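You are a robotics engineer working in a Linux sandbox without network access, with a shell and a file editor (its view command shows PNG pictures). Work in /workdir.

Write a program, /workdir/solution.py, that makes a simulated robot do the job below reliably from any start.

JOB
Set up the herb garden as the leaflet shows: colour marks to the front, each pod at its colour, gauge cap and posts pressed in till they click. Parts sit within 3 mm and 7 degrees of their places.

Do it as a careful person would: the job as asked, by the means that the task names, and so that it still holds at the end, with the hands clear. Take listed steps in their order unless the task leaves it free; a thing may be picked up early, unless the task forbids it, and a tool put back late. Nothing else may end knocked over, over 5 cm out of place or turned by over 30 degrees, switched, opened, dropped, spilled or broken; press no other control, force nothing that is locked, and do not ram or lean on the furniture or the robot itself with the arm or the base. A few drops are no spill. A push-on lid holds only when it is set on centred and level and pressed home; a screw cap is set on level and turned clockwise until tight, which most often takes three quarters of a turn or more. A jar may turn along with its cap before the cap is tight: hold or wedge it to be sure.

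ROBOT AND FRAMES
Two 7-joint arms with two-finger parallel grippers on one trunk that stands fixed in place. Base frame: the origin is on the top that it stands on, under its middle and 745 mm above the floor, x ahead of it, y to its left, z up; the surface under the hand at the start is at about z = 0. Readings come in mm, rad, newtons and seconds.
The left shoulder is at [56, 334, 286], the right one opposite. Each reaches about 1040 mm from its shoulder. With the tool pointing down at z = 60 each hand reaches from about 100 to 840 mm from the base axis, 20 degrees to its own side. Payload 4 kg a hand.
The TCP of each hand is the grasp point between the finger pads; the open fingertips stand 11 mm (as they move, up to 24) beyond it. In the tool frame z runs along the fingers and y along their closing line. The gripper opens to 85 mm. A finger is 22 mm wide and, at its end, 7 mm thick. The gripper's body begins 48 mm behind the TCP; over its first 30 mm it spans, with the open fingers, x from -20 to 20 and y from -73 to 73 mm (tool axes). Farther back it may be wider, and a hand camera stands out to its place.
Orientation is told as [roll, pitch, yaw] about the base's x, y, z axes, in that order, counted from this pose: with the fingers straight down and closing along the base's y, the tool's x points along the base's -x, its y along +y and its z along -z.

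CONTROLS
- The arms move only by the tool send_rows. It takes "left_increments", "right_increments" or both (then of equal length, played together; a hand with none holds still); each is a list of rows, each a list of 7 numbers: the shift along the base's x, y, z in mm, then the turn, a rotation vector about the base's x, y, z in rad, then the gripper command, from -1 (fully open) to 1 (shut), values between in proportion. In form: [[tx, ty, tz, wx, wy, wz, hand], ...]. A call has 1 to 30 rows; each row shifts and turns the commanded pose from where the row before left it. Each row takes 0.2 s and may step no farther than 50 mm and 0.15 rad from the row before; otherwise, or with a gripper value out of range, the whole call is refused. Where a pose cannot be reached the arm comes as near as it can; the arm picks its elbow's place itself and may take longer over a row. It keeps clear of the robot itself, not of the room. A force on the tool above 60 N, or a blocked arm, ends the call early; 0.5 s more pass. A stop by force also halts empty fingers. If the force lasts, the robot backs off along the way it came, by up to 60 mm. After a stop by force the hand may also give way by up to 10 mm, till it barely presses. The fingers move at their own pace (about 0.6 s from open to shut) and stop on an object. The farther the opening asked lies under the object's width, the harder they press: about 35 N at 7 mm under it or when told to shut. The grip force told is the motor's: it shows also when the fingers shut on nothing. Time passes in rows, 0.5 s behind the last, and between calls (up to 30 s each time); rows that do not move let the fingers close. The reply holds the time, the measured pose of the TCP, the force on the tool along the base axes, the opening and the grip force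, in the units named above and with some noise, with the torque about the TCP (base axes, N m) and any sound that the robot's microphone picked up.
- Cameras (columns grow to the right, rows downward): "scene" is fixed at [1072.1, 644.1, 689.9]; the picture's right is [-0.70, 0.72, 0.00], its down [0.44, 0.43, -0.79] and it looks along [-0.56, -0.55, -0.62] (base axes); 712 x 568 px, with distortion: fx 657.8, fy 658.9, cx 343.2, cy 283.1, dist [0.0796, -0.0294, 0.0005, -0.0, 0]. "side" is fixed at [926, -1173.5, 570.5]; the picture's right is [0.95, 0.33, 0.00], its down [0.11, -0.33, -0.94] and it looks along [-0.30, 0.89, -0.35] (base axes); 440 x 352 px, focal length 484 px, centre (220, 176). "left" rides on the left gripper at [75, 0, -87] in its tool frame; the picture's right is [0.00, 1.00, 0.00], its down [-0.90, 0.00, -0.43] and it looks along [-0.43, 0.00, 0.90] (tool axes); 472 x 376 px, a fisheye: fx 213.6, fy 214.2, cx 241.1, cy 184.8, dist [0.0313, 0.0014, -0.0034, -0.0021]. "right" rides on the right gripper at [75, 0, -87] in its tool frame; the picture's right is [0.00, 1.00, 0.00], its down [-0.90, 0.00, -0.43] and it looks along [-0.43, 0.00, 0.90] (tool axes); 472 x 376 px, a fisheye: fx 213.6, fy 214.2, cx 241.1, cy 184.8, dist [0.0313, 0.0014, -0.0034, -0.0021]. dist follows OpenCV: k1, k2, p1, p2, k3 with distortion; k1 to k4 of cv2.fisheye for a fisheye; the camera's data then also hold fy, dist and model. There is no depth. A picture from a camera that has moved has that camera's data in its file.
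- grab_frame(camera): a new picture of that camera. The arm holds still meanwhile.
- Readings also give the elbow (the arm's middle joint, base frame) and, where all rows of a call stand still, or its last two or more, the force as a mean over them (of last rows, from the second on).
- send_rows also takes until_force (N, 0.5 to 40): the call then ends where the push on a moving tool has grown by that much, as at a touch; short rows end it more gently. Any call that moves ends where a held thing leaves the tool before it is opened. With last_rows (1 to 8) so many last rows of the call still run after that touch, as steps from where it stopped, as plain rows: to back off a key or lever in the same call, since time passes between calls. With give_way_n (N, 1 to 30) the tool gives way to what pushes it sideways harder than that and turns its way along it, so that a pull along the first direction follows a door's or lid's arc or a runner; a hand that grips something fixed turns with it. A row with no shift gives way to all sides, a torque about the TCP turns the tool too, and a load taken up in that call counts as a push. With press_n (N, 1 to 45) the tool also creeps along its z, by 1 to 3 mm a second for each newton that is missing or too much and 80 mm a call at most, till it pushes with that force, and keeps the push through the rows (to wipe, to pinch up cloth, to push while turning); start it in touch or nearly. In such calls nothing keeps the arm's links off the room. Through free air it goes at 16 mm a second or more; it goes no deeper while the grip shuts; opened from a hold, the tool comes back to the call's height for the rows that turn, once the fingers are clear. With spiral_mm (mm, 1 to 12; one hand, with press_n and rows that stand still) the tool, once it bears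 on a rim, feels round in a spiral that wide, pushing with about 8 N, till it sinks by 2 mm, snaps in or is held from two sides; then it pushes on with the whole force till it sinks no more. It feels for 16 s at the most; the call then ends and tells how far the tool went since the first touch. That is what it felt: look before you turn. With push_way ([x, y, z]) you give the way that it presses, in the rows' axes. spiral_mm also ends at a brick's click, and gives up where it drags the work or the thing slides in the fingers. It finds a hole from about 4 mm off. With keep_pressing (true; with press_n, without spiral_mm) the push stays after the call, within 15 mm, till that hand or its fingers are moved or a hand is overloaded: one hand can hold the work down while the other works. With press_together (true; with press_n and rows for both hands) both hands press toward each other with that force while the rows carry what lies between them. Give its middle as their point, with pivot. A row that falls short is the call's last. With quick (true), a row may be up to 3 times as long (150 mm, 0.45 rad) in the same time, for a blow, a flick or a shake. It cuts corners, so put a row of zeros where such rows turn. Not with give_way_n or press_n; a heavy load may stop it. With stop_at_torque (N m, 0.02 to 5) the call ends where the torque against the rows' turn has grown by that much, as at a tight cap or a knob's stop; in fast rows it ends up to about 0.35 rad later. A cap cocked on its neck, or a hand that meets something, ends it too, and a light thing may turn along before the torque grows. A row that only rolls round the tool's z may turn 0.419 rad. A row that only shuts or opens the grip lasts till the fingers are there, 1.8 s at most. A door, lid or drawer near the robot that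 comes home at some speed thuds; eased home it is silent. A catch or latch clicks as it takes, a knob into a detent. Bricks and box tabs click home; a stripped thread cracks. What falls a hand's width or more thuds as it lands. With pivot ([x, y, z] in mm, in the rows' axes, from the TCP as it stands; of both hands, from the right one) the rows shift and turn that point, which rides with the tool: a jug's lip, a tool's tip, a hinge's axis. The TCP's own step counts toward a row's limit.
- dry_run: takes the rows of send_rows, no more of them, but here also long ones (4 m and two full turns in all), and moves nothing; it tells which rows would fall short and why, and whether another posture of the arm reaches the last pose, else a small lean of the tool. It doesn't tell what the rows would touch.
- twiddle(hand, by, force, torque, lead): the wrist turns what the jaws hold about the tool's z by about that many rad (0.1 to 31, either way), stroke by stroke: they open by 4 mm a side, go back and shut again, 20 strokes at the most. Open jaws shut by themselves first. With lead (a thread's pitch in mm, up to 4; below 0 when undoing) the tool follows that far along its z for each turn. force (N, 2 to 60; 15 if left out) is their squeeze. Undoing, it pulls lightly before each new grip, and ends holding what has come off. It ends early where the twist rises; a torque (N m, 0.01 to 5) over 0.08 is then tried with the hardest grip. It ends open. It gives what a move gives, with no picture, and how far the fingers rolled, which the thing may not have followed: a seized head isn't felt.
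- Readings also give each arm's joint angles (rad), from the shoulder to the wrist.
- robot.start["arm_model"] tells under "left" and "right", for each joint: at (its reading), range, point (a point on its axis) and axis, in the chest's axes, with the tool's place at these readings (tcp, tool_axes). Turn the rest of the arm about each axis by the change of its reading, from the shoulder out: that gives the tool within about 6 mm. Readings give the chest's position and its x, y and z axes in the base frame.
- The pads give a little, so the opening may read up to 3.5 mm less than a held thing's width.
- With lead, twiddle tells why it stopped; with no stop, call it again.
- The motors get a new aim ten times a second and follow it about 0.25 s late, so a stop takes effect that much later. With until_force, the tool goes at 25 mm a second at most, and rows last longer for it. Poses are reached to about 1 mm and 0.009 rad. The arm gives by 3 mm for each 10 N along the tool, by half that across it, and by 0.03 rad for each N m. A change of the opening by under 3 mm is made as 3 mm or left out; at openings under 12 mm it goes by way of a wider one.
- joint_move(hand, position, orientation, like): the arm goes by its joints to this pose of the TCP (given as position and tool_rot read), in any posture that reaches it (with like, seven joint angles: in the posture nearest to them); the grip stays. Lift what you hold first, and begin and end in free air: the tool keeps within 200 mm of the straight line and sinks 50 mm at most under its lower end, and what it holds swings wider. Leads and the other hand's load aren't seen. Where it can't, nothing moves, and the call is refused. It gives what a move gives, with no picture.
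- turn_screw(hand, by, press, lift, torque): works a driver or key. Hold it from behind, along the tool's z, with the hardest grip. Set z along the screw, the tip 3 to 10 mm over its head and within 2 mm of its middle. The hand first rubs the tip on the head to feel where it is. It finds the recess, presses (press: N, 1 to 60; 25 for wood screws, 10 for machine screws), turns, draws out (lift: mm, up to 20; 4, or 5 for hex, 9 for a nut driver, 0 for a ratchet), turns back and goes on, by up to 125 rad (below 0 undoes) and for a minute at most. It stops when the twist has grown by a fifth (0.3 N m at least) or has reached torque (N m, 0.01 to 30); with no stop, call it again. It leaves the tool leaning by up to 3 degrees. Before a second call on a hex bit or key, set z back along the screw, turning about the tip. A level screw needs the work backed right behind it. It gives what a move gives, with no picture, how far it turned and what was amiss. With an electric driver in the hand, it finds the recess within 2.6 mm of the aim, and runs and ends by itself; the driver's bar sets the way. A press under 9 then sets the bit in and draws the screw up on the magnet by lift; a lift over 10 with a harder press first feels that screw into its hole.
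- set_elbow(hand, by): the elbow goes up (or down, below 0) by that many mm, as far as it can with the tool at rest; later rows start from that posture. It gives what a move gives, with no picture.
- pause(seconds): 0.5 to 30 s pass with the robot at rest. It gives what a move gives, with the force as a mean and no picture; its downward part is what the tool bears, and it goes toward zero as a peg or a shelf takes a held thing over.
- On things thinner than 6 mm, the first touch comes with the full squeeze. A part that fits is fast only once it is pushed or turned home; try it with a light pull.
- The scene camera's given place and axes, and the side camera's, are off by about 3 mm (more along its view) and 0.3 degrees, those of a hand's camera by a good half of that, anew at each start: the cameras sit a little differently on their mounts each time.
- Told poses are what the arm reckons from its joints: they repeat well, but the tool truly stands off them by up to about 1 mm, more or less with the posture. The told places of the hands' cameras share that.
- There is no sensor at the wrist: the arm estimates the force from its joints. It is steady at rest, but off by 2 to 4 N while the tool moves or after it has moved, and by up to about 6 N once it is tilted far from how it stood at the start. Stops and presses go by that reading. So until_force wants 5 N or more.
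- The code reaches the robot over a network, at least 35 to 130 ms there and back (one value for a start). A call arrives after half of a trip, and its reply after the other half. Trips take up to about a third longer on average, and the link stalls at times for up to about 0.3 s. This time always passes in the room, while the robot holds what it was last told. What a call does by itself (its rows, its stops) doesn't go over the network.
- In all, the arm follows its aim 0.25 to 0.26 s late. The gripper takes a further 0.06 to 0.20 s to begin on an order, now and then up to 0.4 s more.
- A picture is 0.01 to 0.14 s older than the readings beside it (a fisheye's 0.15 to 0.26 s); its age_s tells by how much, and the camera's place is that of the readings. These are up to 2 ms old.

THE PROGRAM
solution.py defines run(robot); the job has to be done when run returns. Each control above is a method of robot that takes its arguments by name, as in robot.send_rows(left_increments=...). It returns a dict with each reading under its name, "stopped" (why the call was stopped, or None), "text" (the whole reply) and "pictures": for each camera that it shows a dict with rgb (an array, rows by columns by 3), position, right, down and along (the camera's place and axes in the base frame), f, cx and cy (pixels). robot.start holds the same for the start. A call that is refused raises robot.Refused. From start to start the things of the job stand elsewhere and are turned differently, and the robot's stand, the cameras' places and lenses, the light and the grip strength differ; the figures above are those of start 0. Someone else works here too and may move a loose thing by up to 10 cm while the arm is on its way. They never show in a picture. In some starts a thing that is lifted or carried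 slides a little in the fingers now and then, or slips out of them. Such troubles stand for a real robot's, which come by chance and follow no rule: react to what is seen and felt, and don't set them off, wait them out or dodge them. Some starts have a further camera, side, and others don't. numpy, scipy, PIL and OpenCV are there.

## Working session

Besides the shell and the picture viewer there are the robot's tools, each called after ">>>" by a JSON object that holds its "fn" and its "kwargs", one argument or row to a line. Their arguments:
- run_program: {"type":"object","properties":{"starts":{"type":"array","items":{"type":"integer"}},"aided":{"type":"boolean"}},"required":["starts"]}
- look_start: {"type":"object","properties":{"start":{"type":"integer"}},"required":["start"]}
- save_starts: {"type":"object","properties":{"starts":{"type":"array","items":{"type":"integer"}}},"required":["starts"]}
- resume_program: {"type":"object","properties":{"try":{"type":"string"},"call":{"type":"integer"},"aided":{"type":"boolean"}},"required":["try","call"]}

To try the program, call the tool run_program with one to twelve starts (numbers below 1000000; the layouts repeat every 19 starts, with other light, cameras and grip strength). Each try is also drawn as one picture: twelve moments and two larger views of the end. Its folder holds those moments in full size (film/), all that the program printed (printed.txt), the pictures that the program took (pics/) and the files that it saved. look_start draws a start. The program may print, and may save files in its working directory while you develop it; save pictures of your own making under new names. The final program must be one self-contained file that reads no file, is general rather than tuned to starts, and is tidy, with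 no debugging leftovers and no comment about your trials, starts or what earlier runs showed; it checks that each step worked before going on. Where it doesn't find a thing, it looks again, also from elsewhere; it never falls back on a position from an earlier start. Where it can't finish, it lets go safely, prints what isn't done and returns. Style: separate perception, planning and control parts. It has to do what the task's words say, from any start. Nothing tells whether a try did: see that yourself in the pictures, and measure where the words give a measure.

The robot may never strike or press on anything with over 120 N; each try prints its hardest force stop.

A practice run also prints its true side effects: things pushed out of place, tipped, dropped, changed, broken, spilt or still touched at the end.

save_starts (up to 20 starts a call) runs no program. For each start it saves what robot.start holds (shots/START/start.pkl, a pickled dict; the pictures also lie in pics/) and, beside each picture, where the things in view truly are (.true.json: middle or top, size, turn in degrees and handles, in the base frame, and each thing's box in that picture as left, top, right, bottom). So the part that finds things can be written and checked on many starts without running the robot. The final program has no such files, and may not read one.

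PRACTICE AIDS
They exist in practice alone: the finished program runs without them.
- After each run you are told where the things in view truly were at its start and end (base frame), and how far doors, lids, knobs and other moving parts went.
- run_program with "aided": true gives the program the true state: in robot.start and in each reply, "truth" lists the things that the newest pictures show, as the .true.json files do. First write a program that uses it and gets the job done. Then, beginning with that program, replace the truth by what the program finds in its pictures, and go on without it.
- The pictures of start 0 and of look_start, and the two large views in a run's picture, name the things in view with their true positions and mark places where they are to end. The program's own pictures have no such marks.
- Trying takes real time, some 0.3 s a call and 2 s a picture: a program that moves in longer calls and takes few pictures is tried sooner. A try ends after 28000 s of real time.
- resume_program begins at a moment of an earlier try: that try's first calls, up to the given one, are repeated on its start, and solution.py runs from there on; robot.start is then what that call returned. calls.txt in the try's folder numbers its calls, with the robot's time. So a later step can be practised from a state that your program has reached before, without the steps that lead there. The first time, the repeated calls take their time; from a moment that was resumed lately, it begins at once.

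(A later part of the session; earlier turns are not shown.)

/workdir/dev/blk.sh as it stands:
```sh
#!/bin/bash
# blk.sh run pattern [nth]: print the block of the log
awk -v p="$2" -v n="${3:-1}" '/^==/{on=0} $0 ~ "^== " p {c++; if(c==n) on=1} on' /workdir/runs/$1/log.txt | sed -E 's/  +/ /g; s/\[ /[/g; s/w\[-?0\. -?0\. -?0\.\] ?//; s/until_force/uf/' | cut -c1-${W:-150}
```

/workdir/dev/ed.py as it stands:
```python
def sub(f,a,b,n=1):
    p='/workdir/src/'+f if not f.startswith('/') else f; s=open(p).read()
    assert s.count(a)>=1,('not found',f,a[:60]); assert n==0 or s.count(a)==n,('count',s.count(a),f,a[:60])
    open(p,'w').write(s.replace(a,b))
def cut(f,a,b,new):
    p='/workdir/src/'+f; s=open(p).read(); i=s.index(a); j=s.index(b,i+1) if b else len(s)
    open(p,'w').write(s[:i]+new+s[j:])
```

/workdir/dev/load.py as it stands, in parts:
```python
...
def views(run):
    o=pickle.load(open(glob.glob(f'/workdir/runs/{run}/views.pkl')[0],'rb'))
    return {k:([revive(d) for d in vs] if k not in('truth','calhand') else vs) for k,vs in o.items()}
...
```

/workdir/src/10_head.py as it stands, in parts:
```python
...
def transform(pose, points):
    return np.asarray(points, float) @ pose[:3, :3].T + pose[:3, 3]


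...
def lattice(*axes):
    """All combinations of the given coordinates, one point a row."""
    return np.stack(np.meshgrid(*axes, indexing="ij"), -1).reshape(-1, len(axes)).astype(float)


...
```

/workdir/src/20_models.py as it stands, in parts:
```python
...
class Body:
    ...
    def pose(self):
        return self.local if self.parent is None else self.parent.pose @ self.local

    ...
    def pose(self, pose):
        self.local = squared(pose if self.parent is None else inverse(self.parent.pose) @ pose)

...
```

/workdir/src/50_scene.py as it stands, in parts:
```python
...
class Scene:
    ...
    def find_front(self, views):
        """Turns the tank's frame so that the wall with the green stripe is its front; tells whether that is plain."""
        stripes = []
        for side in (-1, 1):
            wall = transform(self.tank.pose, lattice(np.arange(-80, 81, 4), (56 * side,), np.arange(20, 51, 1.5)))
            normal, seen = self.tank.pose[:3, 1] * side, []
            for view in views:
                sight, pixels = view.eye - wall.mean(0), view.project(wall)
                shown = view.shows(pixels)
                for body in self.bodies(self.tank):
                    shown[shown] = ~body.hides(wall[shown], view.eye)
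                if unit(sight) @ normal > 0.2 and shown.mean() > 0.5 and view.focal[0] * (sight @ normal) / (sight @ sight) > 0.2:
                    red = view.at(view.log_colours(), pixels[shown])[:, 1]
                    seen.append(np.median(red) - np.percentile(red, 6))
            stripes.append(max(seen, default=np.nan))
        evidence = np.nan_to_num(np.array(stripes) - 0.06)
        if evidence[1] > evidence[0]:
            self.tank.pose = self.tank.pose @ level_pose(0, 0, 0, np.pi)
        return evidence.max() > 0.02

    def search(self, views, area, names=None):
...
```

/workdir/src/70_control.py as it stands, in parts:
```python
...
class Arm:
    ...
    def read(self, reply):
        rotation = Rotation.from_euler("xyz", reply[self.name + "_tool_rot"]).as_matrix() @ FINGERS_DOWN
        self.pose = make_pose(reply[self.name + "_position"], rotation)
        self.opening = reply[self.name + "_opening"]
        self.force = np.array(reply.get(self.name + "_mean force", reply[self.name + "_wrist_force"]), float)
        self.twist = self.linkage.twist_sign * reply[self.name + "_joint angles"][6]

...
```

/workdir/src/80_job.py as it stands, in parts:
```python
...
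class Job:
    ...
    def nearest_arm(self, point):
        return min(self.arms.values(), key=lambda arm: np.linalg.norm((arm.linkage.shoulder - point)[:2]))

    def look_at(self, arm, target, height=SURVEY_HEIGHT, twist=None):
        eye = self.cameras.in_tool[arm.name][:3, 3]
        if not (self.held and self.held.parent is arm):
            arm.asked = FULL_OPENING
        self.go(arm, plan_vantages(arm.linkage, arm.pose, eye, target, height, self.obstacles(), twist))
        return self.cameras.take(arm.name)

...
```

View /workdir/tmp/a.png

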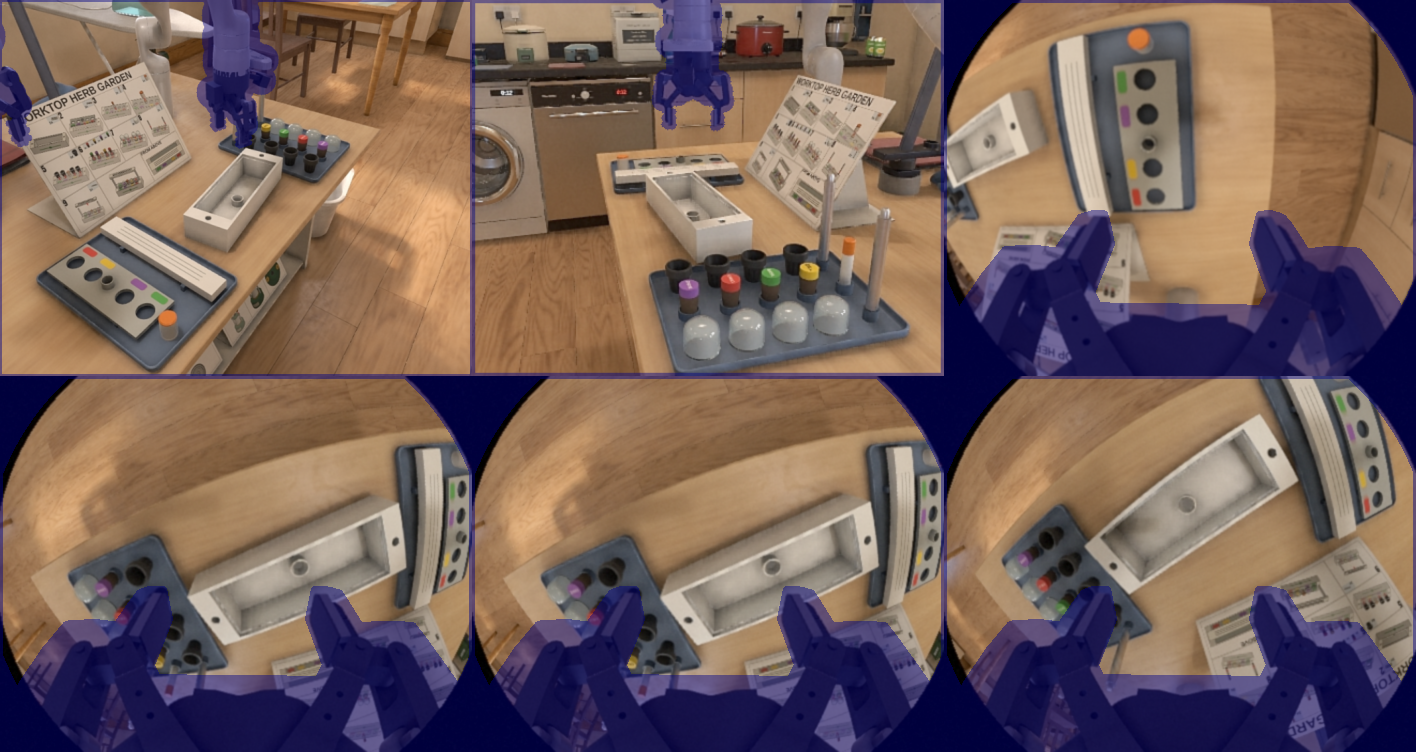

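```bash
cd /workdir && cat > tmp/e1.py <<'E'
exec(open('/workdir/dev/ed.py').read())
sub('50_scene.py','''is its front; tells whether that is plain."""''','''is its front.

        Gives the evidence of the front wall and of the back wall: above 0 for a stripe, below for none, 0 if unseen.
        """''')
sub('50_scene.py',"        return evidence.max() > 0.02\n","        return evidence.max(), evidence.min()\n")
sub('80_job.py','''        for side in (-1, 1):
            if not scene.find_front(views):
                views.append(self.look_at(self.nearest_arm(middle), middle + scene.tank.pose[:3, 1] * side * 210, 280))
        if not scene.find_front(views):
''','''        for spot in transform(scene.tank.pose, lattice((0,), (-210, 210), (0,))):
            if scene.find_front(views)[0] < 0.02:
                views.append(self.look_at(self.nearest_arm(spot), spot, 280))
        front, back = scene.find_front(views)
        if front - back < 0.03:
''')
E
python tmp/e1.py; dev/build.sh dev/wrap.py
```

```text
1839 solution.py
```

>>> {"fn": "run_program", "kwargs": {
  "starts": [3,4,5,6,7,8,9,10,13,16],
  "aided": true
}}

```text
start 3: the program ran to its end; ended at 546 s after 394 calls; force stops 0; side effects: none; picture: runs/011_start3/film.png
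truly, at the start (base frame, mm): herb garden tank middle [483.0, 21.0, 35.0], turned -78.0 degrees; planting deck middle [505.0, -376.0, 24.0], turned -179.0 degrees; level float middle [402.0, 349.0, 51.0], turned 88.0 degrees; pod basket middle [657.0, 267.0, 27.0], turned 88.0 degrees; basil pod middle [531.0, 346.0, 31.0], turned 88.0 degrees; pod dome middle [661.0, 417.0, 26.0], turned 88.0 degrees; pod basket middle [598.0, 259.0, 27.0], turned 89.0 degrees; chive pod middle [659.0, 342.0, 31.0], turned 88.0 degrees; pod dome middle [598.0, 419.0, 26.0], turned 88.0 degrees; pod basket middle [529.0, 271.0, 27.0], turned 88.0 degrees; dill pod middle [467.0, 347.0, 31.0], turned 88.0 degrees; pod dome middle [534.0, 421.0, 26.0], turned 88.0 degrees; pod basket middle [465.0, 272.0, 27.0], turned 88.0 degrees; chilli pod middle [595.0, 344.0, 31.0], turned 88.0 degrees; pod dome middle [470.0, 422.0, 26.0], turned 88.0 degrees; grow lamp middle [530.0, -261.0, 28.0], turned -179.0 degrees
truly, at the end (base frame, mm): herb garden tank middle [482.0, 21.0, 35.0], turned -78.0 degrees; planting deck middle [482.0, 22.0, 74.0], turned -78.0 degrees; level float middle [483.0, 21.0, 53.0], turned 55.0 degrees; pod basket middle [472.0, 68.0, 61.0], turned 60.0 degrees; basil pod middle [460.0, 124.0, 68.0], turned 54.0 degrees; pod dome middle [461.0, 123.0, 92.0], turned 39.0 degrees; pod basket middle [461.0, 123.0, 61.0], turned 69.0 degrees; chive pod middle [471.0, 68.0, 68.0], turned 45.0 degrees; pod dome middle [472.0, 69.0, 92.0], turned 40.0 degrees; pod basket middle [491.0, -24.0, 61.0], turned 41.0 degrees; dill pod middle [491.0, -25.0, 68.0], turned 41.0 degrees; pod dome middle [491.0, -24.0, 92.0], turned 22.0 degrees; pod basket middle [503.0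, -80.0, 61.0], turned 55.0 degrees; chilli pod middle [503.0, -81.0, 68.0], turned 40.0 degrees; pod dome middle [503.0, -80.0, 92.0], turned -35.0 degrees; grow lamp middle [482.0, 21.0, 225.0], turned -78.0 degrees
t545.8 The herb garden is set up.

start 4: the program ran to its end; ended at 499 s after 390 calls; force stops 0; side effects: none; picture: runs/011_start4/film.png
truly, at the start (base frame, mm): herb garden tank middle [517.0, 72.0, 35.0], turned 23.0 degrees; planting deck middle [495.0, -329.0, 24.0], turned 174.0 degrees; level float middle [392.0, 349.0, 51.0], turned 94.0 degrees; pod basket middle [654.0, 293.0, 27.0], turned 94.0 degrees; basil pod middle [521.0, 358.0, 31.0], turned 94.0 degrees; pod dome middle [643.0, 442.0, 26.0], turned 94.0 degrees; pod basket middle [590.0, 288.0, 27.0], turned 94.0 degrees; chive pod middle [648.0, 367.0, 31.0], turned 94.0 degrees; pod dome middle [579.0, 438.0, 26.0], turned 94.0 degrees; pod basket middle [526.0, 283.0, 27.0], turned 94.0 degrees; dill pod middle [457.0, 353.0, 31.0], turned 94.0 degrees; pod dome middle [515.0, 433.0, 26.0], turned 94.0 degrees; pod basket middle [462.0, 279.0, 27.0], turned 94.0 degrees; chilli pod middle [585.0, 363.0, 31.0], turned 94.0 degrees; pod dome middle [451.0, 428.0, 26.0], turned 94.0 degrees; grow lamp middle [535.0, -217.0, 28.0], turned 174.0 degrees
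truly, at the end (base frame, mm): herb garden tank middle [517.0, 72.0, 35.0], turned 23.0 degrees; planting deck middle [517.0, 72.0, 74.0], turned 23.0 degrees; level float middle [517.0, 73.0, 53.0], turned 57.0 degrees; pod basket middle [473.0, 54.0, 61.0], turned 58.0 degrees; basil pod middle [421.0, 32.0, 68.0], turned 70.0 degrees; pod dome middle [421.0, 33.0, 92.0], turned 76.0 degrees; pod basket middle [421.0, 33.0, 61.0], turned 56.0 degrees; chive pod middle [473.0, 53.0, 68.0], turned 73.0 degrees; pod dome middle [473.0, 54.0, 92.0], turned 85.0 degrees; pod basket middle [561.0, 91.0, 61.0], turned 86.0 degrees; dill pod middle [561.0, 89.0, 68.0], turned 56.0 degrees; pod dome middle [560.0, 90.0, 92.0], turned 86.0 degrees; pod basket middle [613.0, 113.0, 61.0], turned 75.0 degrees; chilli pod middle [612.0, 113.0, 68.0], turned 75.0 degrees; pod dome middle [613.0, 113.0, 92.0], turned 57.0 degrees; grow lamp middle [518.0, 73.0, 225.0], turned -157.0 degrees
t499.1 The herb garden is set up.

start 5: the program ran to its end; ended at 528 s after 385 calls; force stops 0; side effects: none; picture: runs/011_start5/film.png
truly, at the start (base frame, mm): herb garden tank middle [551.0, -6.0, 35.0], turned 110.0 degrees; planting deck middle [468.0, -392.0, 24.0], turned -180.0 degrees; level float middle [389.0, 347.0, 51.0], turned 92.0 degrees; pod basket middle [649.0, 283.0, 27.0], turned 92.0 degrees; basil pod middle [517.0, 353.0, 31.0], turned 92.0 degrees; pod dome middle [642.0, 433.0, 26.0], turned 92.0 degrees; pod basket middle [585.0, 280.0, 27.0], turned 92.0 degrees; chive pod middle [645.0, 358.0, 31.0], turned 92.0 degrees; pod dome middle [578.0, 430.0, 26.0], turned 92.0 degrees; pod basket middle [521.0, 278.0, 27.0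], turned 92.0 degrees; dill pod middle [454.0, 350.0, 31.0], turned 92.0 degrees; pod dome middle [514.0, 428.0, 26.0], turned 92.0 degrees; pod basket middle [457.0, 275.0, 27.0], turned 92.0 degrees; chilli pod middle [581.0, 355.0, 31.0], turned 92.0 degrees; pod dome middle [450.0, 425.0, 26.0], turned 92.0 degrees; grow lamp middle [495.0, -277.0, 28.0], turned -180.0 degrees
truly, at the end (base frame, mm): herb garden tank middle [551.0, -7.0, 35.0], turned 109.0 degrees; planting deck middle [550.0, -7.0, 74.0], turned 109.0 degrees; level float middle [551.0, -7.0, 53.0], turned 52.0 degrees; pod basket middle [585.0, -106.0, 61.0], turned 53.0 degrees; basil pod middle [585.0, -106.0, 68.0], turned 53.0 degrees; pod dome middle [566.0, -52.0, 92.0], turned 46.0 degrees; pod basket middle [566.0, -52.0, 61.0], turned 51.0 degrees; chive pod middle [565.0, -52.0, 68.0], turned 52.0 degrees; pod dome middle [585.0, -106.0, 92.0], turned 37.0 degrees; pod basket middle [535.0, 37.0, 61.0], turned 54.0 degrees; dill pod middle [534.0, 37.0, 68.0], turned 38.0 degrees; pod dome middle [535.0, 37.0, 92.0], turned 36.0 degrees; pod basket middle [516.0, 90.0, 61.0], turned 67.0 degrees; chilli pod middle [517.0, 90.0, 68.0], turned 67.0 degrees; pod dome middle [516.0, 91.0, 92.0], turned 65.0 degrees; grow lamp middle [550.0, -7.0, 225.0], turned -71.0 degrees
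t527.8 The herb garden is set up.

start 6: the program ran to its end; ended at 556 s after 379 calls; force stops 0; side effects: none; picture: runs/011_start6/film.png
truly, at the start (base frame, mm): herb garden tank middle [499.0, 14.0, 35.0], turned 129.0 degrees; planting deck middle [489.0, -395.0, 24.0], turned -176.0 degrees; level float middle [388.0, 345.0, 51.0], turned 90.0 degrees; pod basket middle [645.0, 270.0, 27.0], turned 90.0 degrees; basil pod middle [517.0, 345.0, 31.0], turned 90.0 degrees; pod dome middle [645.0, 420.0, 26.0], turned 90.0 degrees; pod basket middle [581.0, 270.0, 27.0], turned 90.0 degrees; chive pod middle [645.0, 345.0, 31.0], turned 90.0 degrees; pod dome middle [581.0, 420.0, 26.0], turned 90.0 degrees; pod basket middle [517.0, 270.0, 27.0], turned 90.0 degrees; dill pod middle [453.0, 345.0, 31.0], turned 90.0 degrees; pod dome middle [517.0, 420.0, 26.0], turned 90.0 degrees; pod basket middle [453.0, 270.0, 27.0], turned 90.0 degrees; chilli pod middle [581.0, 345.0, 31.0], turned 90.0 degrees; pod dome middle [446.0, 411.0, 26.0], turned -22.0 degrees; grow lamp middle [522.0, -253.0, 28.0], turned 15.0 degrees
truly, at the end (base frame, mm): herb garden tank middle [496.0, 15.0, 35.0], turned 129.0 degrees; planting deck middle [497.0, 15.0, 74.0], turned 129.0 degrees; level float middle [497.0, 15.0, 53.0], turned 54.0 degrees; pod basket middle [563.0, -66.0, 61.0], turned 55.0 degrees; basil pod middle [564.0, -67.0, 68.0], turned 54.0 degrees; pod dome middle [468.0, 51.0, 92.0], turned 53.0 degrees; pod basket middle [528.0, -22.0, 61.0], turned 69.0 degrees; chive pod middle [527.0, -23.0, 68.0], turned 53.0 degrees; pod dome middle [528.0, -22.0, 92.0], turned 39.0 degrees; pod basket middle [468.0,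 51.0, 61.0], turned 76.0 degrees; dill pod middle [469.0, 50.0, 68.0], turned 61.0 degrees; pod dome middle [563.0, -66.0, 92.0], turned 39.0 degrees; pod basket middle [433.0, 96.0, 61.0], turned 69.0 degrees; chilli pod middle [432.0, 96.0, 68.0], turned 54.0 degrees; pod dome middle [433.0, 96.0, 92.0], turned -117.0 degrees; grow lamp middle [497.0, 14.0, 225.0], turned 129.0 degrees
t555.6 The herb garden is set up.

start 7: the program ran to its end; ended at 350 s after 353 calls; force stops 0; side effects: none; picture: runs/011_start7/film.png
truly, at the start (base frame, mm): herb garden tank middle [526.0, 151.0, 35.0], turned 13.0 degrees; planting deck middle [491.0, -243.0, 24.0], turned -179.0 degrees; level float middle [385.0, 448.0, 51.0], turned 89.0 degrees; pod basket middle [640.0, 369.0, 27.0], turned 89.0 degrees; basil pod middle [514.0, 446.0, 31.0], turned 89.0 degrees; pod dome middle [643.0, 519.0, 26.0], turned 89.0 degrees; pod basket middle [580.0, 348.0, 27.0], turned -98.0 degrees; chive pod middle [642.0, 444.0, 31.0], turned 89.0 degrees; pod dome middle [579.0, 520.0, 26.0], turned 89.0 degrees; pod basket middle [512.0, 371.0, 27.0], turned 89.0 degrees; dill pod middle [450.0, 447.0, 31.0], turned 89.0 degrees; pod dome middle [515.0, 521.0, 26.0], turned 89.0 degrees; pod basket middle [448.0, 372.0, 27.0], turned 89.0 degrees; chilli pod middle [578.0, 445.0, 31.0], turned 89.0 degrees; pod dome middle [451.0, 522.0, 26.0], turned 89.0 degrees; grow lamp middle [516.0, -128.0, 28.0], turned -179.0 degrees
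truly, at the end (base frame, mm): herb garden tank middle [526.0, 151.0, 35.0], turned 15.0 degrees; planting deck middle [526.0, 152.0, 74.0], turned 15.0 degrees; level float middle [526.0, 152.0, 53.0], turned 44.0 degrees; pod basket middle [640.0, 369.0, 27.0], turned 89.0 degrees; basil pod middle [514.0, 446.0, 31.0], turned 89.0 degrees; pod dome middle [643.0, 519.0, 26.0], turned 89.0 degrees; pod basket middle [580.0, 348.0, 27.0], turned -98.0 degrees; chive pod middle [642.0, 444.0, 31.0], turned 89.0 degrees; pod dome middle [579.0, 520.0, 26.0], turned 89.0 degrees; pod basket middle [512.0, 371.0, 27.0], turned 89.0 degrees; dill pod middle [450.0, 447.0, 31.0], turned 89.0 degrees; pod dome middle [515.0, 521.0, 26.0], turned 89.0 degrees; pod basket middle [448.0, 372.0, 27.0], turned 89.0 degrees; chilli pod middle [578.0, 445.0, 31.0], turned 89.0 degrees; pod dome middle [451.0, 522.0, 26.0], turned 89.0 degrees; grow lamp middle [516.0, -128.0, 28.0], turned -179.0 degrees
t149.0 Setback: the cap is not where it was.
t178.8 Setback: the left arm has no clear way.
t209.4 Setback: the left arm has no clear way.
t279.8 Setback: the cap is not where it was.
t316.3 Setback: the left arm fell short.
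t349.1 Setback: the left arm has no clear way.
t349.1 Not done: cap, basket, basket, basket, basket, green pod, purple pod, yellow pod, red pod, dome, dome, dome, dome, post, post, lamp.

start 8: the program ran to its end; ended at 559 s after 419 calls; force stops 0; side effects: none; picture: runs/011_start8/film.png
truly, at the start (base frame, mm): herb garden tank middle [560.0, 64.0, 35.0], turned -83.0 degrees; planting deck middle [502.0, -315.0, 24.0], turned 178.0 degrees; level float middle [388.0, 389.0, 51.0], turned 89.0 degrees; pod basket middle [644.0, 311.0, 27.0], turned 89.0 degrees; basil pod middle [517.0, 388.0, 31.0], turned 89.0 degrees; pod dome middle [646.0, 461.0, 26.0], turned 89.0 degrees; pod basket middle [580.0, 312.0, 27.0], turned 89.0 degrees; chive pod middle [645.0, 386.0, 31.0], turned 89.0 degrees; pod dome middle [582.0, 462.0, 26.0], turned 89.0 degrees; pod basket middle [516.0, 313.0, 27.0], turned 89.0 degrees; dill pod middle [453.0, 389.0, 31.0], turned 89.0 degrees; pod dome middle [518.0, 463.0, 26.0], turned 89.0 degrees; pod basket middle [439.0, 312.0, 27.0], turned -109.0 degrees; chilli pod middle [581.0, 387.0, 31.0], turned 89.0 degrees; pod dome middle [454.0, 464.0, 26.0], turned 89.0 degrees; grow lamp middle [535.0, -202.0, 28.0], turned 178.0 degrees
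truly, at the end (base frame, mm): herb garden tank middle [557.0, 62.0, 35.0], turned -82.0 degrees; planting deck middle [556.0, 63.0, 74.0], turned -82.0 degrees; level float middle [556.0, 62.0, 53.0], turned 44.0 degrees; pod basket middle [541.0, 165.0, 61.0], turned 65.0 degrees; basil pod middle [541.0, 166.0, 68.0], turned 56.0 degrees; pod dome middle [562.0, 16.0, 92.0], turned 47.0 degrees; pod basket middle [549.0, 109.0, 61.0], turned 39.0 degrees; chive pod middle [548.0, 109.0, 68.0], turned 38.0 degrees; pod dome middle [549.0, 109.0, 92.0], turned 20.0 degrees; pod basket middle [563.0, 16.0, 61.0], turned 47.0 degrees; dill pod middle [562.0, 15.0, 68.0], turned 17.0 degrees; pod dome middle [541.0, 165.0, 92.0], turned 37.0 degrees; pod basket middle [571.0, -41.0, 61.0], turned -166.0 degrees; chilli pod middle [571.0, -40.0, 68.0], turned 54.0 degrees; pod dome middle [570.0, -41.0, 92.0], turned 47.0 degrees; grow lamp middle [421.0, 63.0, 10.0], turned -84.0 degrees
t532.0 Setback: the lamp does not go in.
t558.9 Not sure: the lamp is not plainly seen at its place.
t558.9 The herb garden is set up.

start 9: the program ran to its end; ended at 516 s after 394 calls; force stops 0; side effects: none; picture: runs/011_start9/film.png
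truly, at the start (base frame, mm): herb garden tank middle [553.0, 65.0, 35.0], turned 23.0 degrees; planting deck middle [510.0, -264.0, 24.0], turned -179.0 degrees; level float middle [393.0, 441.0, 51.0], turned 87.0 degrees; pod basket middle [646.0, 353.0, 27.0], turned 87.0 degrees; basil pod middle [522.0, 434.0, 31.0], turned 87.0 degrees; pod dome middle [654.0, 503.0, 26.0], turned 87.0 degrees; pod basket middle [582.0, 356.0, 27.0], turned 87.0 degrees; chive pod middle [650.0, 428.0, 31.0], turned 87.0 degrees; pod dome middle [590.0, 506.0, 26.0], turned 87.0 degrees; pod basket middle [518.0, 359.0, 27.0], turned 87.0 degrees; dill pod middle [458.0, 438.0, 31.0], turned 87.0 degrees; pod dome middle [526.0, 509.0, 26.0], turned 87.0 degrees; pod basket middle [454.0, 363.0, 27.0], turned 87.0 degrees; chilli pod middle [586.0, 431.0, 31.0], turned 87.0 degrees; pod dome middle [448.0, 509.0, 26.0], turned 1.0 degrees; grow lamp middle [537.0, -148.0, 28.0], turned -179.0 degrees
truly, at the end (base frame, mm): herb garden tank middle [553.0, 65.0, 35.0], turned 23.0 degrees; planting deck middle [554.0, 65.0, 74.0], turned 23.0 degrees; level float middle [553.0, 65.0, 53.0], turned 35.0 degrees; pod basket middle [510.0, 47.0, 61.0], turned 50.0 degrees; basil pod middle [457.0, 26.0, 68.0], turned 65.0 degrees; pod dome middle [457.0, 25.0, 92.0], turned 80.0 degrees; pod basket middle [457.0, 25.0, 61.0], turned 50.0 degrees; chive pod middle [509.0, 48.0, 68.0], turned 79.0 degrees; pod dome middle [510.0, 47.0, 92.0], turned 95.0 degrees; pod basket middle [596.0, 84.0, 61.0], turned 80.0 degrees; dill pod middle [595.0, 84.0, 68.0], turned 35.0 degrees; pod dome middle [596.0, 84.0, 92.0], turned 80.0 degrees; pod basket middle [649.0, 106.0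, 61.0], turned 66.0 degrees; chilli pod middle [649.0, 107.0, 68.0], turned 51.0 degrees; pod dome middle [649.0, 106.0, 92.0], turned -66.0 degrees; grow lamp middle [553.0, 66.0, 225.0], turned -157.0 degrees
t515.8 Not sure: the lamp is not plainly seen at its place.
t515.8 The herb garden is set up.

start 10: the program ran to its end; ended at 517 s after 379 calls; force stops 0; side effects: none; picture: runs/011_start10/film.png
truly, at the start (base frame, mm): herb garden tank middle [529.0, 28.0, 35.0], turned -7.0 degrees; planting deck middle [504.0, -347.0, 24.0], turned -174.0 degrees; level float middle [402.0, 353.0, 51.0], turned 93.0 degrees; pod basket middle [663.0, 293.0, 27.0], turned 93.0 degrees; basil pod middle [531.0, 361.0, 31.0], turned 93.0 degrees; pod dome middle [654.0, 443.0, 26.0], turned 93.0 degrees; pod basket middle [599.0, 289.0, 27.0], turned 93.0 degrees; chive pod middle [659.0, 368.0, 31.0], turned 93.0 degrees; pod dome middle [590.0, 439.0, 26.0], turned 93.0 degrees; pod basket middle [535.0, 286.0, 27.0], turned 93.0 degrees; dill pod middle [467.0, 357.0, 31.0], turned 93.0 degrees; pod dome middle [527.0, 435.0, 26.0], turned 93.0 degrees; pod basket middle [471.0, 282.0, 27.0], turned 93.0 degrees; chilli pod middle [595.0, 364.0, 31.0], turned 93.0 degrees; pod dome middle [463.0, 432.0, 26.0], turned 93.0 degrees; grow lamp middle [520.0, -229.0, 28.0], turned -174.0 degrees
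truly, at the end (base frame, mm): herb garden tank middle [529.0, 29.0, 35.0], turned -7.0 degrees; planting deck middle [529.0, 29.0, 74.0], turned -7.0 degrees; level float middle [528.0, 29.0, 53.0], turned 56.0 degrees; pod basket middle [426.0, 43.0, 61.0], turned 56.0 degrees; basil pod middle [426.0, 42.0, 68.0], turned 56.0 degrees; pod dome middle [426.0, 43.0, 92.0], turned 56.0 degrees; pod basket middle [483.0, 36.0, 61.0], turned 58.0 degrees; chive pod middle [483.0, 35.0, 68.0], turned 58.0 degrees; pod dome middle [483.0, 36.0, 92.0], turned 87.0 degrees; pod basket middle [576.0, 23.0, 61.0], turned 55.0 degrees; dill pod middle [576.0, 23.0, 68.0], turned 71.0 degrees; pod dome middle [576.0, 23.0, 92.0], turned 56.0 degrees; pod basket middle [632.0, 16.0, 61.0], turned 117.0 degrees; chilli pod middle [631.0, 16.0, 68.0], turned 56.0 degrees; pod dome middle [632.0, 16.0, 92.0], turned 26.0 degrees; grow lamp middle [528.0, 29.0, 225.0], turned 173.0 degrees
t517.1 The herb garden is set up.

start 13: the program ran to its end; ended at 587 s after 423 calls; force stops 0; side effects: none; picture: runs/011_start13/film.png
truly, at the start (base frame, mm): herb garden tank middle [535.0, -106.0, 35.0], turned 84.0 degrees; planting deck middle [483.0, -500.0, 24.0], turned -177.0 degrees; level float middle [388.0, 245.0, 51.0], turned 90.0 degrees; pod basket middle [645.0, 170.0, 27.0], turned 90.0 degrees; basil pod middle [517.0, 245.0, 31.0], turned 90.0 degrees; pod dome middle [645.0, 320.0, 26.0], turned 90.0 degrees; pod basket middle [581.0, 170.0, 27.0], turned 90.0 degrees; chive pod middle [645.0, 245.0, 31.0], turned 90.0 degrees; pod dome middle [581.0, 320.0, 26.0], turned 90.0 degrees; pod basket middle [517.0, 170.0, 27.0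], turned 90.0 degrees; dill pod middle [453.0, 245.0, 31.0], turned 90.0 degrees; pod dome middle [517.0, 320.0, 26.0], turned 90.0 degrees; pod basket middle [439.0, 148.0, 27.0], turned 11.0 degrees; chilli pod middle [581.0, 245.0, 31.0], turned 90.0 degrees; pod dome middle [444.0, 301.0, 26.0], turned 102.0 degrees; grow lamp middle [407.0, -392.0, 28.0], turned -3.0 degrees
truly, at the end (base frame, mm): herb garden tank middle [535.0, -106.0, 35.0], turned 83.0 degrees; planting deck middle [535.0, -106.0, 74.0], turned 84.0 degrees; level float middle [535.0, -106.0, 53.0], turned 53.0 degrees; pod basket middle [540.0, -60.0, 61.0], turned 25.0 degrees; basil pod middle [524.0, -210.0, 68.0], turned 55.0 degrees; pod dome middle [523.0, -210.0, 92.0], turned 37.0 degrees; pod basket middle [546.0, -3.0, 61.0], turned 69.0 degrees; chive pod middle [530.0, -154.0, 68.0], turned 25.0 degrees; pod dome middle [530.0, -153.0, 92.0], turned 26.0 degrees; pod basket middle [523.0, -210.0, 61.0], turned 54.0 degrees; dill pod middle [539.0, -60.0, 68.0], turned 70.0 degrees; pod dome middle [540.0, -60.0, 92.0], turned 5.0 degrees; pod basket middle [530.0, -153.0, 61.0], turned -10.0 degrees; chilli pod middle [547.0, -3.0, 68.0], turned 70.0 degrees; pod dome middle [546.0, -3.0, 92.0], turned 80.0 degrees; grow lamp middle [535.0, -105.0, 225.0], turned 83.0 degrees
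t587.1 The herb garden is set up.

start 16: the program ran to its end; ended at 549 s after 572 calls; force stops 0; side effects: none; picture: runs/011_start16/film.png
truly, at the start (base frame, mm): herb garden tank middle [370.0, -380.0, 35.0], turned 135.0 degrees; planting deck middle [88.0, -629.0, 24.0], turned 134.0 degrees; level float middle [523.0, -25.0, 51.0], turned 47.0 degrees; pod basket middle [660.0, -256.0, 27.0], turned 47.0 degrees; basil pod middle [617.0, -113.0, 31.0], turned 47.0 degrees; pod dome middle [762.0, -146.0, 26.0], turned 47.0 degrees; pod basket middle [613.0, -212.0, 27.0], turned 47.0 degrees; chive pod middle [711.0, -201.0, 31.0], turned 47.0 degrees; pod dome middle [715.0, -102.0, 26.0], turned 47.0 degrees; pod basket middle [578.0, -156.0, 27.0], turned -64.0 degrees; dill pod middle [570.0, -70.0, 31.0], turned 47.0 degrees; pod dome middle [668.0, -59.0, 26.0], turned 47.0 degrees; pod basket middle [519.0, -125.0, 27.0], turned 47.0 degrees; chilli pod middle [664.0, -157.0, 31.0], turned 47.0 degrees; pod dome middle [622.0, -15.0, 26.0], turned 47.0 degrees; grow lamp middle [190.0, -569.0, 28.0], turned 134.0 degrees
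truly, at the end (base frame, mm): herb garden tank middle [370.0, -380.0, 35.0], turned 135.0 degrees; planting deck middle [369.0, -380.0, 74.0], turned 135.0 degrees; level float middle [369.0, -379.0, 53.0], turned 2.0 degrees; pod basket middle [660.0, -256.0, 27.0], turned 47.0 degrees; basil pod middle [617.0, -113.0, 31.0], turned 47.0 degrees; pod dome middle [762.0, -146.0, 26.0], turned 47.0 degrees; pod basket middle [613.0, -212.0, 27.0], turned 47.0 degrees; chive pod middle [711.0, -201.0, 31.0], turned 47.0 degrees; pod dome middle [715.0, -102.0, 26.0], turned 47.0 degrees; pod basket middle [578.0, -156.0, 27.0], turned -64.0 degrees; dill pod middle [570.0, -70.0, 31.0], turned 47.0 degrees; pod dome middle [668.0, -59.0, 26.0], turned 47.0 degrees; pod basket middle [519.0, -125.0, 27.0], turned 47.0 degrees; chilli pod middle [664.0, -157.0, 31.0], turned 47.0 degrees; pod dome middle [622.0, -15.0, 26.0], turned 47.0 degrees; grow lamp middle [190.0, -569.0, 28.0], turned 134.0 degrees
t123.6 Setback: the cap is not where it was.
t219.0 Setback: the right arm has no clear way.
t301.1 Setback: the right arm has no clear way.
t382.9 Setback: the right arm has no clear way.
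t465.0 Setback: the right arm has no clear way.
t547.0 Setback: the right arm has no clear way.
t548.9 Setback while leaving: the right arm fell short.
t548.9 Not done: cap, basket, basket, basket, basket, green pod, purple pod, yellow pod, red pod, dome, dome, dome, dome, post, post, lamp.
```

```bash
cd /workdir; dev/blk.sh 011_start7 cap | head -12; dev/blk.sh 011_start16 cap | head -12; grep -E "^   cap" runs/011_start{7,16}/log.txt; dev/blk.sh 011_start8 lamp 1;  dev/blk.sh 011_start8 lamp 2; grep -hE "SLID|ODD|wrapper" runs/011_start*/log.txt | wc -l; grep -E "SLID|ODD|wrapper" runs/011_start*/log.txt | sed 's/runs.011_//; s/.log.txt://; s/  */ /g' | cut -c1-130 | head -24
```

```text
== cap 0 t146.1 cpu 30
 choose cap [655. -236. 4.] right pitch 0.2 cost 1.7
 #83 t149.0 r n10 d[176.1 199.1 -242.6] w[-71. -186. -324.] -> [613.1, -211.4, 123.2] F[-1.3 0.9 -1. ] o84.6/0.0 
 pic 27 right #84
 refine False cap edge 0.70 [655.3 -236.2 4. ] yaw -0.00 tilt [1. 0.]
!! Setback: the cap is not where it was.
== cap 0 t118.4 cpu 30
 choose cap [203. -746. 4.] right pitch 0.0 cost 1.0
 #73 t123.6 r n21 d[-147.9 -302.1 -23.7] w[2. 3. -2619.] -> [220.6, -681.2, 122.0] F[0.2 0.1 1. ] o85.2/0.1 
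 pic 24 right #74
 refine False cap edge 0.70 [203.3 -746.3 4. ] yaw -0.00 tilt [0. 1.]
!! Setback: the cap is not where it was.
runs/011_start7/log.txt:   cap [ 655.3 -236.2    4. ] yaw -0.00 tilt [1. 0.]
runs/011_start16/log.txt:   cap [ 203.3 -746.3    4. ] yaw -0.00 tilt [0. 1.]
== lamp 0 t488.8 cpu 46
 choose lamp [533. -201. 16.] right pitch 0.2 cost 1.5
 #381 t492.4 l n14 d[-141.6 490.3 85.3] w[76. 171. 1125.] -> [428.6, 409.8, 366.1] F[1.2 1.4 0.2] o0.0/29.2 
 #383 t495.0 r n10 d[47.9 212.7 -253.6] w[-18. -205. 149.] -> [483.0, -197.8, 111.9] F[-0.3 0.7 -1.5] o85.2/0.0 
 pic 104 right #384
 refine True lamp edge 0.83 [534.9 -201.5 18.7] yaw 177.26 tilt [-0. -4.]
 #385 t496.5 r n4 d[49.3 -3.8 -32.5] w[-4. 6. 2.] -> [532.8, -201.7, 79.9] F[-0.5 1.2 -0.6] o62.4/0.1 
 pic 105 right #386
 refine True lamp edge 0.82 [535. -201.3 18.4] yaw 177.30 tilt [3. -10.]
 #387 t498.9 r n8 d[0. 0. -35.6] {'uf': 8.0} -> [531.9, -201.6, 44.0] F[-0.4 0.9 -1.4] o62.4/0.0 
 #388 t500.5 r n1 d[0. 0. 0.] -> [532.1, -202.0, 44.3] F[-0.3 1. -1.2] o48.0/36.6 
 #389 t501.6 r n3 d[0. 0. 25.] -> [532.3, -201.3, 69.8] F[-0.8 0.2 -2.5] o48.0/36.4 
 #391 t507.0 r n23 d[-96. 247.3 198.2] w[-2. -8. 1732.] -> [436.1, 45.1, 267.8] F[0.1 0.9 -2.9] o48.0/36.6 
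 pic 106 right #392
 true held - belief, tool axes [-1.6 0.2 6. ] tilt 1 vs 0.6 SLID
 pic 107 scene #393
 true held - belief, tool axes [-1.6 0.2 6. ] tilt 1 vs 0.6 SLID
 held True 0.68/0.00/302 moved [0. 1.2 -0. ] [-0. 1. 6.]
 garden True 0.95/0.93/272 [556.3 62.9 0.1] yaw -83.43 tilt [-0. -0.]
 #395 t509.4 r n5 d[118.6 13.9 -6.5] w[-0. -2. 5.] -> [554.7, 58.3, 261.0] F[0. 0.3 -2.5] o48.0/36.2 
 #396 t510.3 r n2 d[0.2 0.9 -2.9] -> [554.8, 60.3, 259.0] F[-1.1 -0.1 -2.9] o48.0/36.4 
 #397 t511.3 r n2 d[0.1 -0.5 -1.5] w[0. 0. -2.] -> [555.1, 59.7, 257.4] F[0.8 0.5 -2.1] o48.0/37.2 
 #398 t512.2 r n2 d[-0.1 0. -0.4] w[-0. 0. -4.] -> [555.4, 59.6, 257.5] F[1.2 0.7 -0.9] o48.0/36.6 
 #399 t513.2 r n2 d[-0.3 0.1 -0.4] w[0. -0. -3.] -> [555.3, 59.6, 257.4] F[1.2 0.9 -0.9] o48.0/36.7 
 part in tank frame [0.2 0.3 231.5] yaw 0.15 tilt [-1. 2.] 0.68
 #400 t514.8 r n4 d[0. 0. -18.5] {'uf': 8.0} -> [555.5, 59.6, 246.7] F[2. 0.7 -0.6] o48.0/37.1 TOUCH 
 part in tank frame [0. 0.4 220.8] yaw 0.11 tilt [5. 4.] 1.0
 #401 t532.0 r n3 d[0. 0. 0.] {'press_n': 10, 'spiral_mm': 4} -> [558.3, 60.3, 245.8] F[0.2 0.4 4.9] o48.0/36.6 {'the right tool went since the first 
 part in tank frame [-0.5 3.3 220. ] yaw 1.35 tilt [9. 3.] 
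!! Setback: the lamp does not go in.
== lamp 0 t539.7 cpu 48
 #408 t543.3 l n14 d[-175.7 479.6 83.1] w[0. -0. 1098.] -> [370.2, 549.6, 365.8] F[2.3 2.4 0.6] o85.2/0.1 
 #410 t547.1 r n16 d[1. 452.2 -98.4] w[106. -141. 1913.] -> [437.0, 42.8, 268.4] F[-1. 1.1 -3. ] o48.0/35.1 
 pic 110 right #411
 true held - belief, tool axes [-2.5 -0.9 13.4] tilt 1 vs 0.5 SLID
 pic 111 scene #412
 true held - belief, tool axes [-2.5 -0.9 13.4] tilt 1 vs 0.5 SLID
 held True 0.62/0.00/308 moved [-1.4 1.2 1.9] [1. -116. -18.]
 garden True 0.95/0.94/295 [555.6 62.4 0.1] yaw -82.11 tilt [-0. -0.]
 #413 t549.4 r n5 d[117.3 15.1 -4.9] w[115. 19. -18.] -> [554.3, 56.8, 263.4] F[-1.5 -0.3 -2.4] o48.0/35.3 
 #414 t550.4 r n2 d[-0.5 0.1 -3.4] -> [553.5, 57.4, 260.8] F[-1.3 1. -1.1] o48.0/35.7 
 part in tank frame [-0.3 0. 233.2] yaw -0.05 tilt [-8. 5.] 0.37
 #415 t551.9 r n5 d[0. 0. -20.2] {'uf': 8.0} -> [553.6, 57.4, 241.3] F[-3.5 0.2 1.3] o48.0/35.8 
 part in tank frame [-0.5 0.1 213.7] yaw -0.10 tilt [0. 5.] 0.0
 #416 t553.7 r n1 d[0. 0. 0.] -> [552.5, 57.3, 240.5] F[-2.8 1.1 -1.9] o57.6/1.1 
 #417 t554.9 r n3 d[0. 0. 39.] -> [554.0, 57.0, 279.7] F[-0.9 2. -1.2] o57.2/0.1 {'heard': 'thud'}
 pic 112 right #418
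 ODD lamp [421.0, 63.0, 10.0] yaw -84.0 tilt 180 true - belief [-135. 1. -215.]
 garden True 0.99/0.86/297 [555.9 62.4 -0. ] yaw -82.03 tilt [-0. 0.]
 seated False edge 0.44 0.70/0.09/388 [-0.2 -1.3 228. ] yaw 0.09 tilt [11. 10.]
 saved state 19 at call 418
 #419 t558.9 r n16 d[-117.7 -467.3 87.8] w[-175. 213. -1894.] -> [435.7, -410.2, 367.1] F[1.2 2. -0.6] o57.2/0.0 
!! Not sure: the lamp is not plainly seen at its place.
!! The herb garden is set up.
end t558.9 cpu 49
10
start13 true held - belief, tool axes [ 3.1 -1.1 0.4] tilt 0 vs 0.1 SLID
start13 true held - belief, tool axes [ 3.1 -1.1 0.4] tilt 0 vs 0.1 SLID
start7 ODD lamp [516.0, -128.0, 28.0] yaw -179.0 tilt 0 true - belief [ 1. -4. -6.]
start8 true held - belief, tool axes [-1.6 0.2 6. ] tilt 1 vs 0.6 SLID
start8 true held - belief, tool axes [-1.6 0.2 6. ] tilt 1 vs 0.6 SLID
start8 true held - belief, tool axes [-2.8 -1.9 13.7] tilt 12 vs 12.0 SLID
start8 true held - belief, tool axes [-2.8 -1.9 13.7] tilt 12 vs 12.0 SLID
start8 true held - belief, tool axes [-2.5 -0.9 13.4] tilt 1 vs 0.5 SLID
start8 true held - belief, tool axes [-2.5 -0.9 13.4] tilt 1 vs 0.5 SLID
start8 ODD lamp [421.0, 63.0, 10.0] yaw -84.0 tilt 180 true - belief [-135. 1. -215.]
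```

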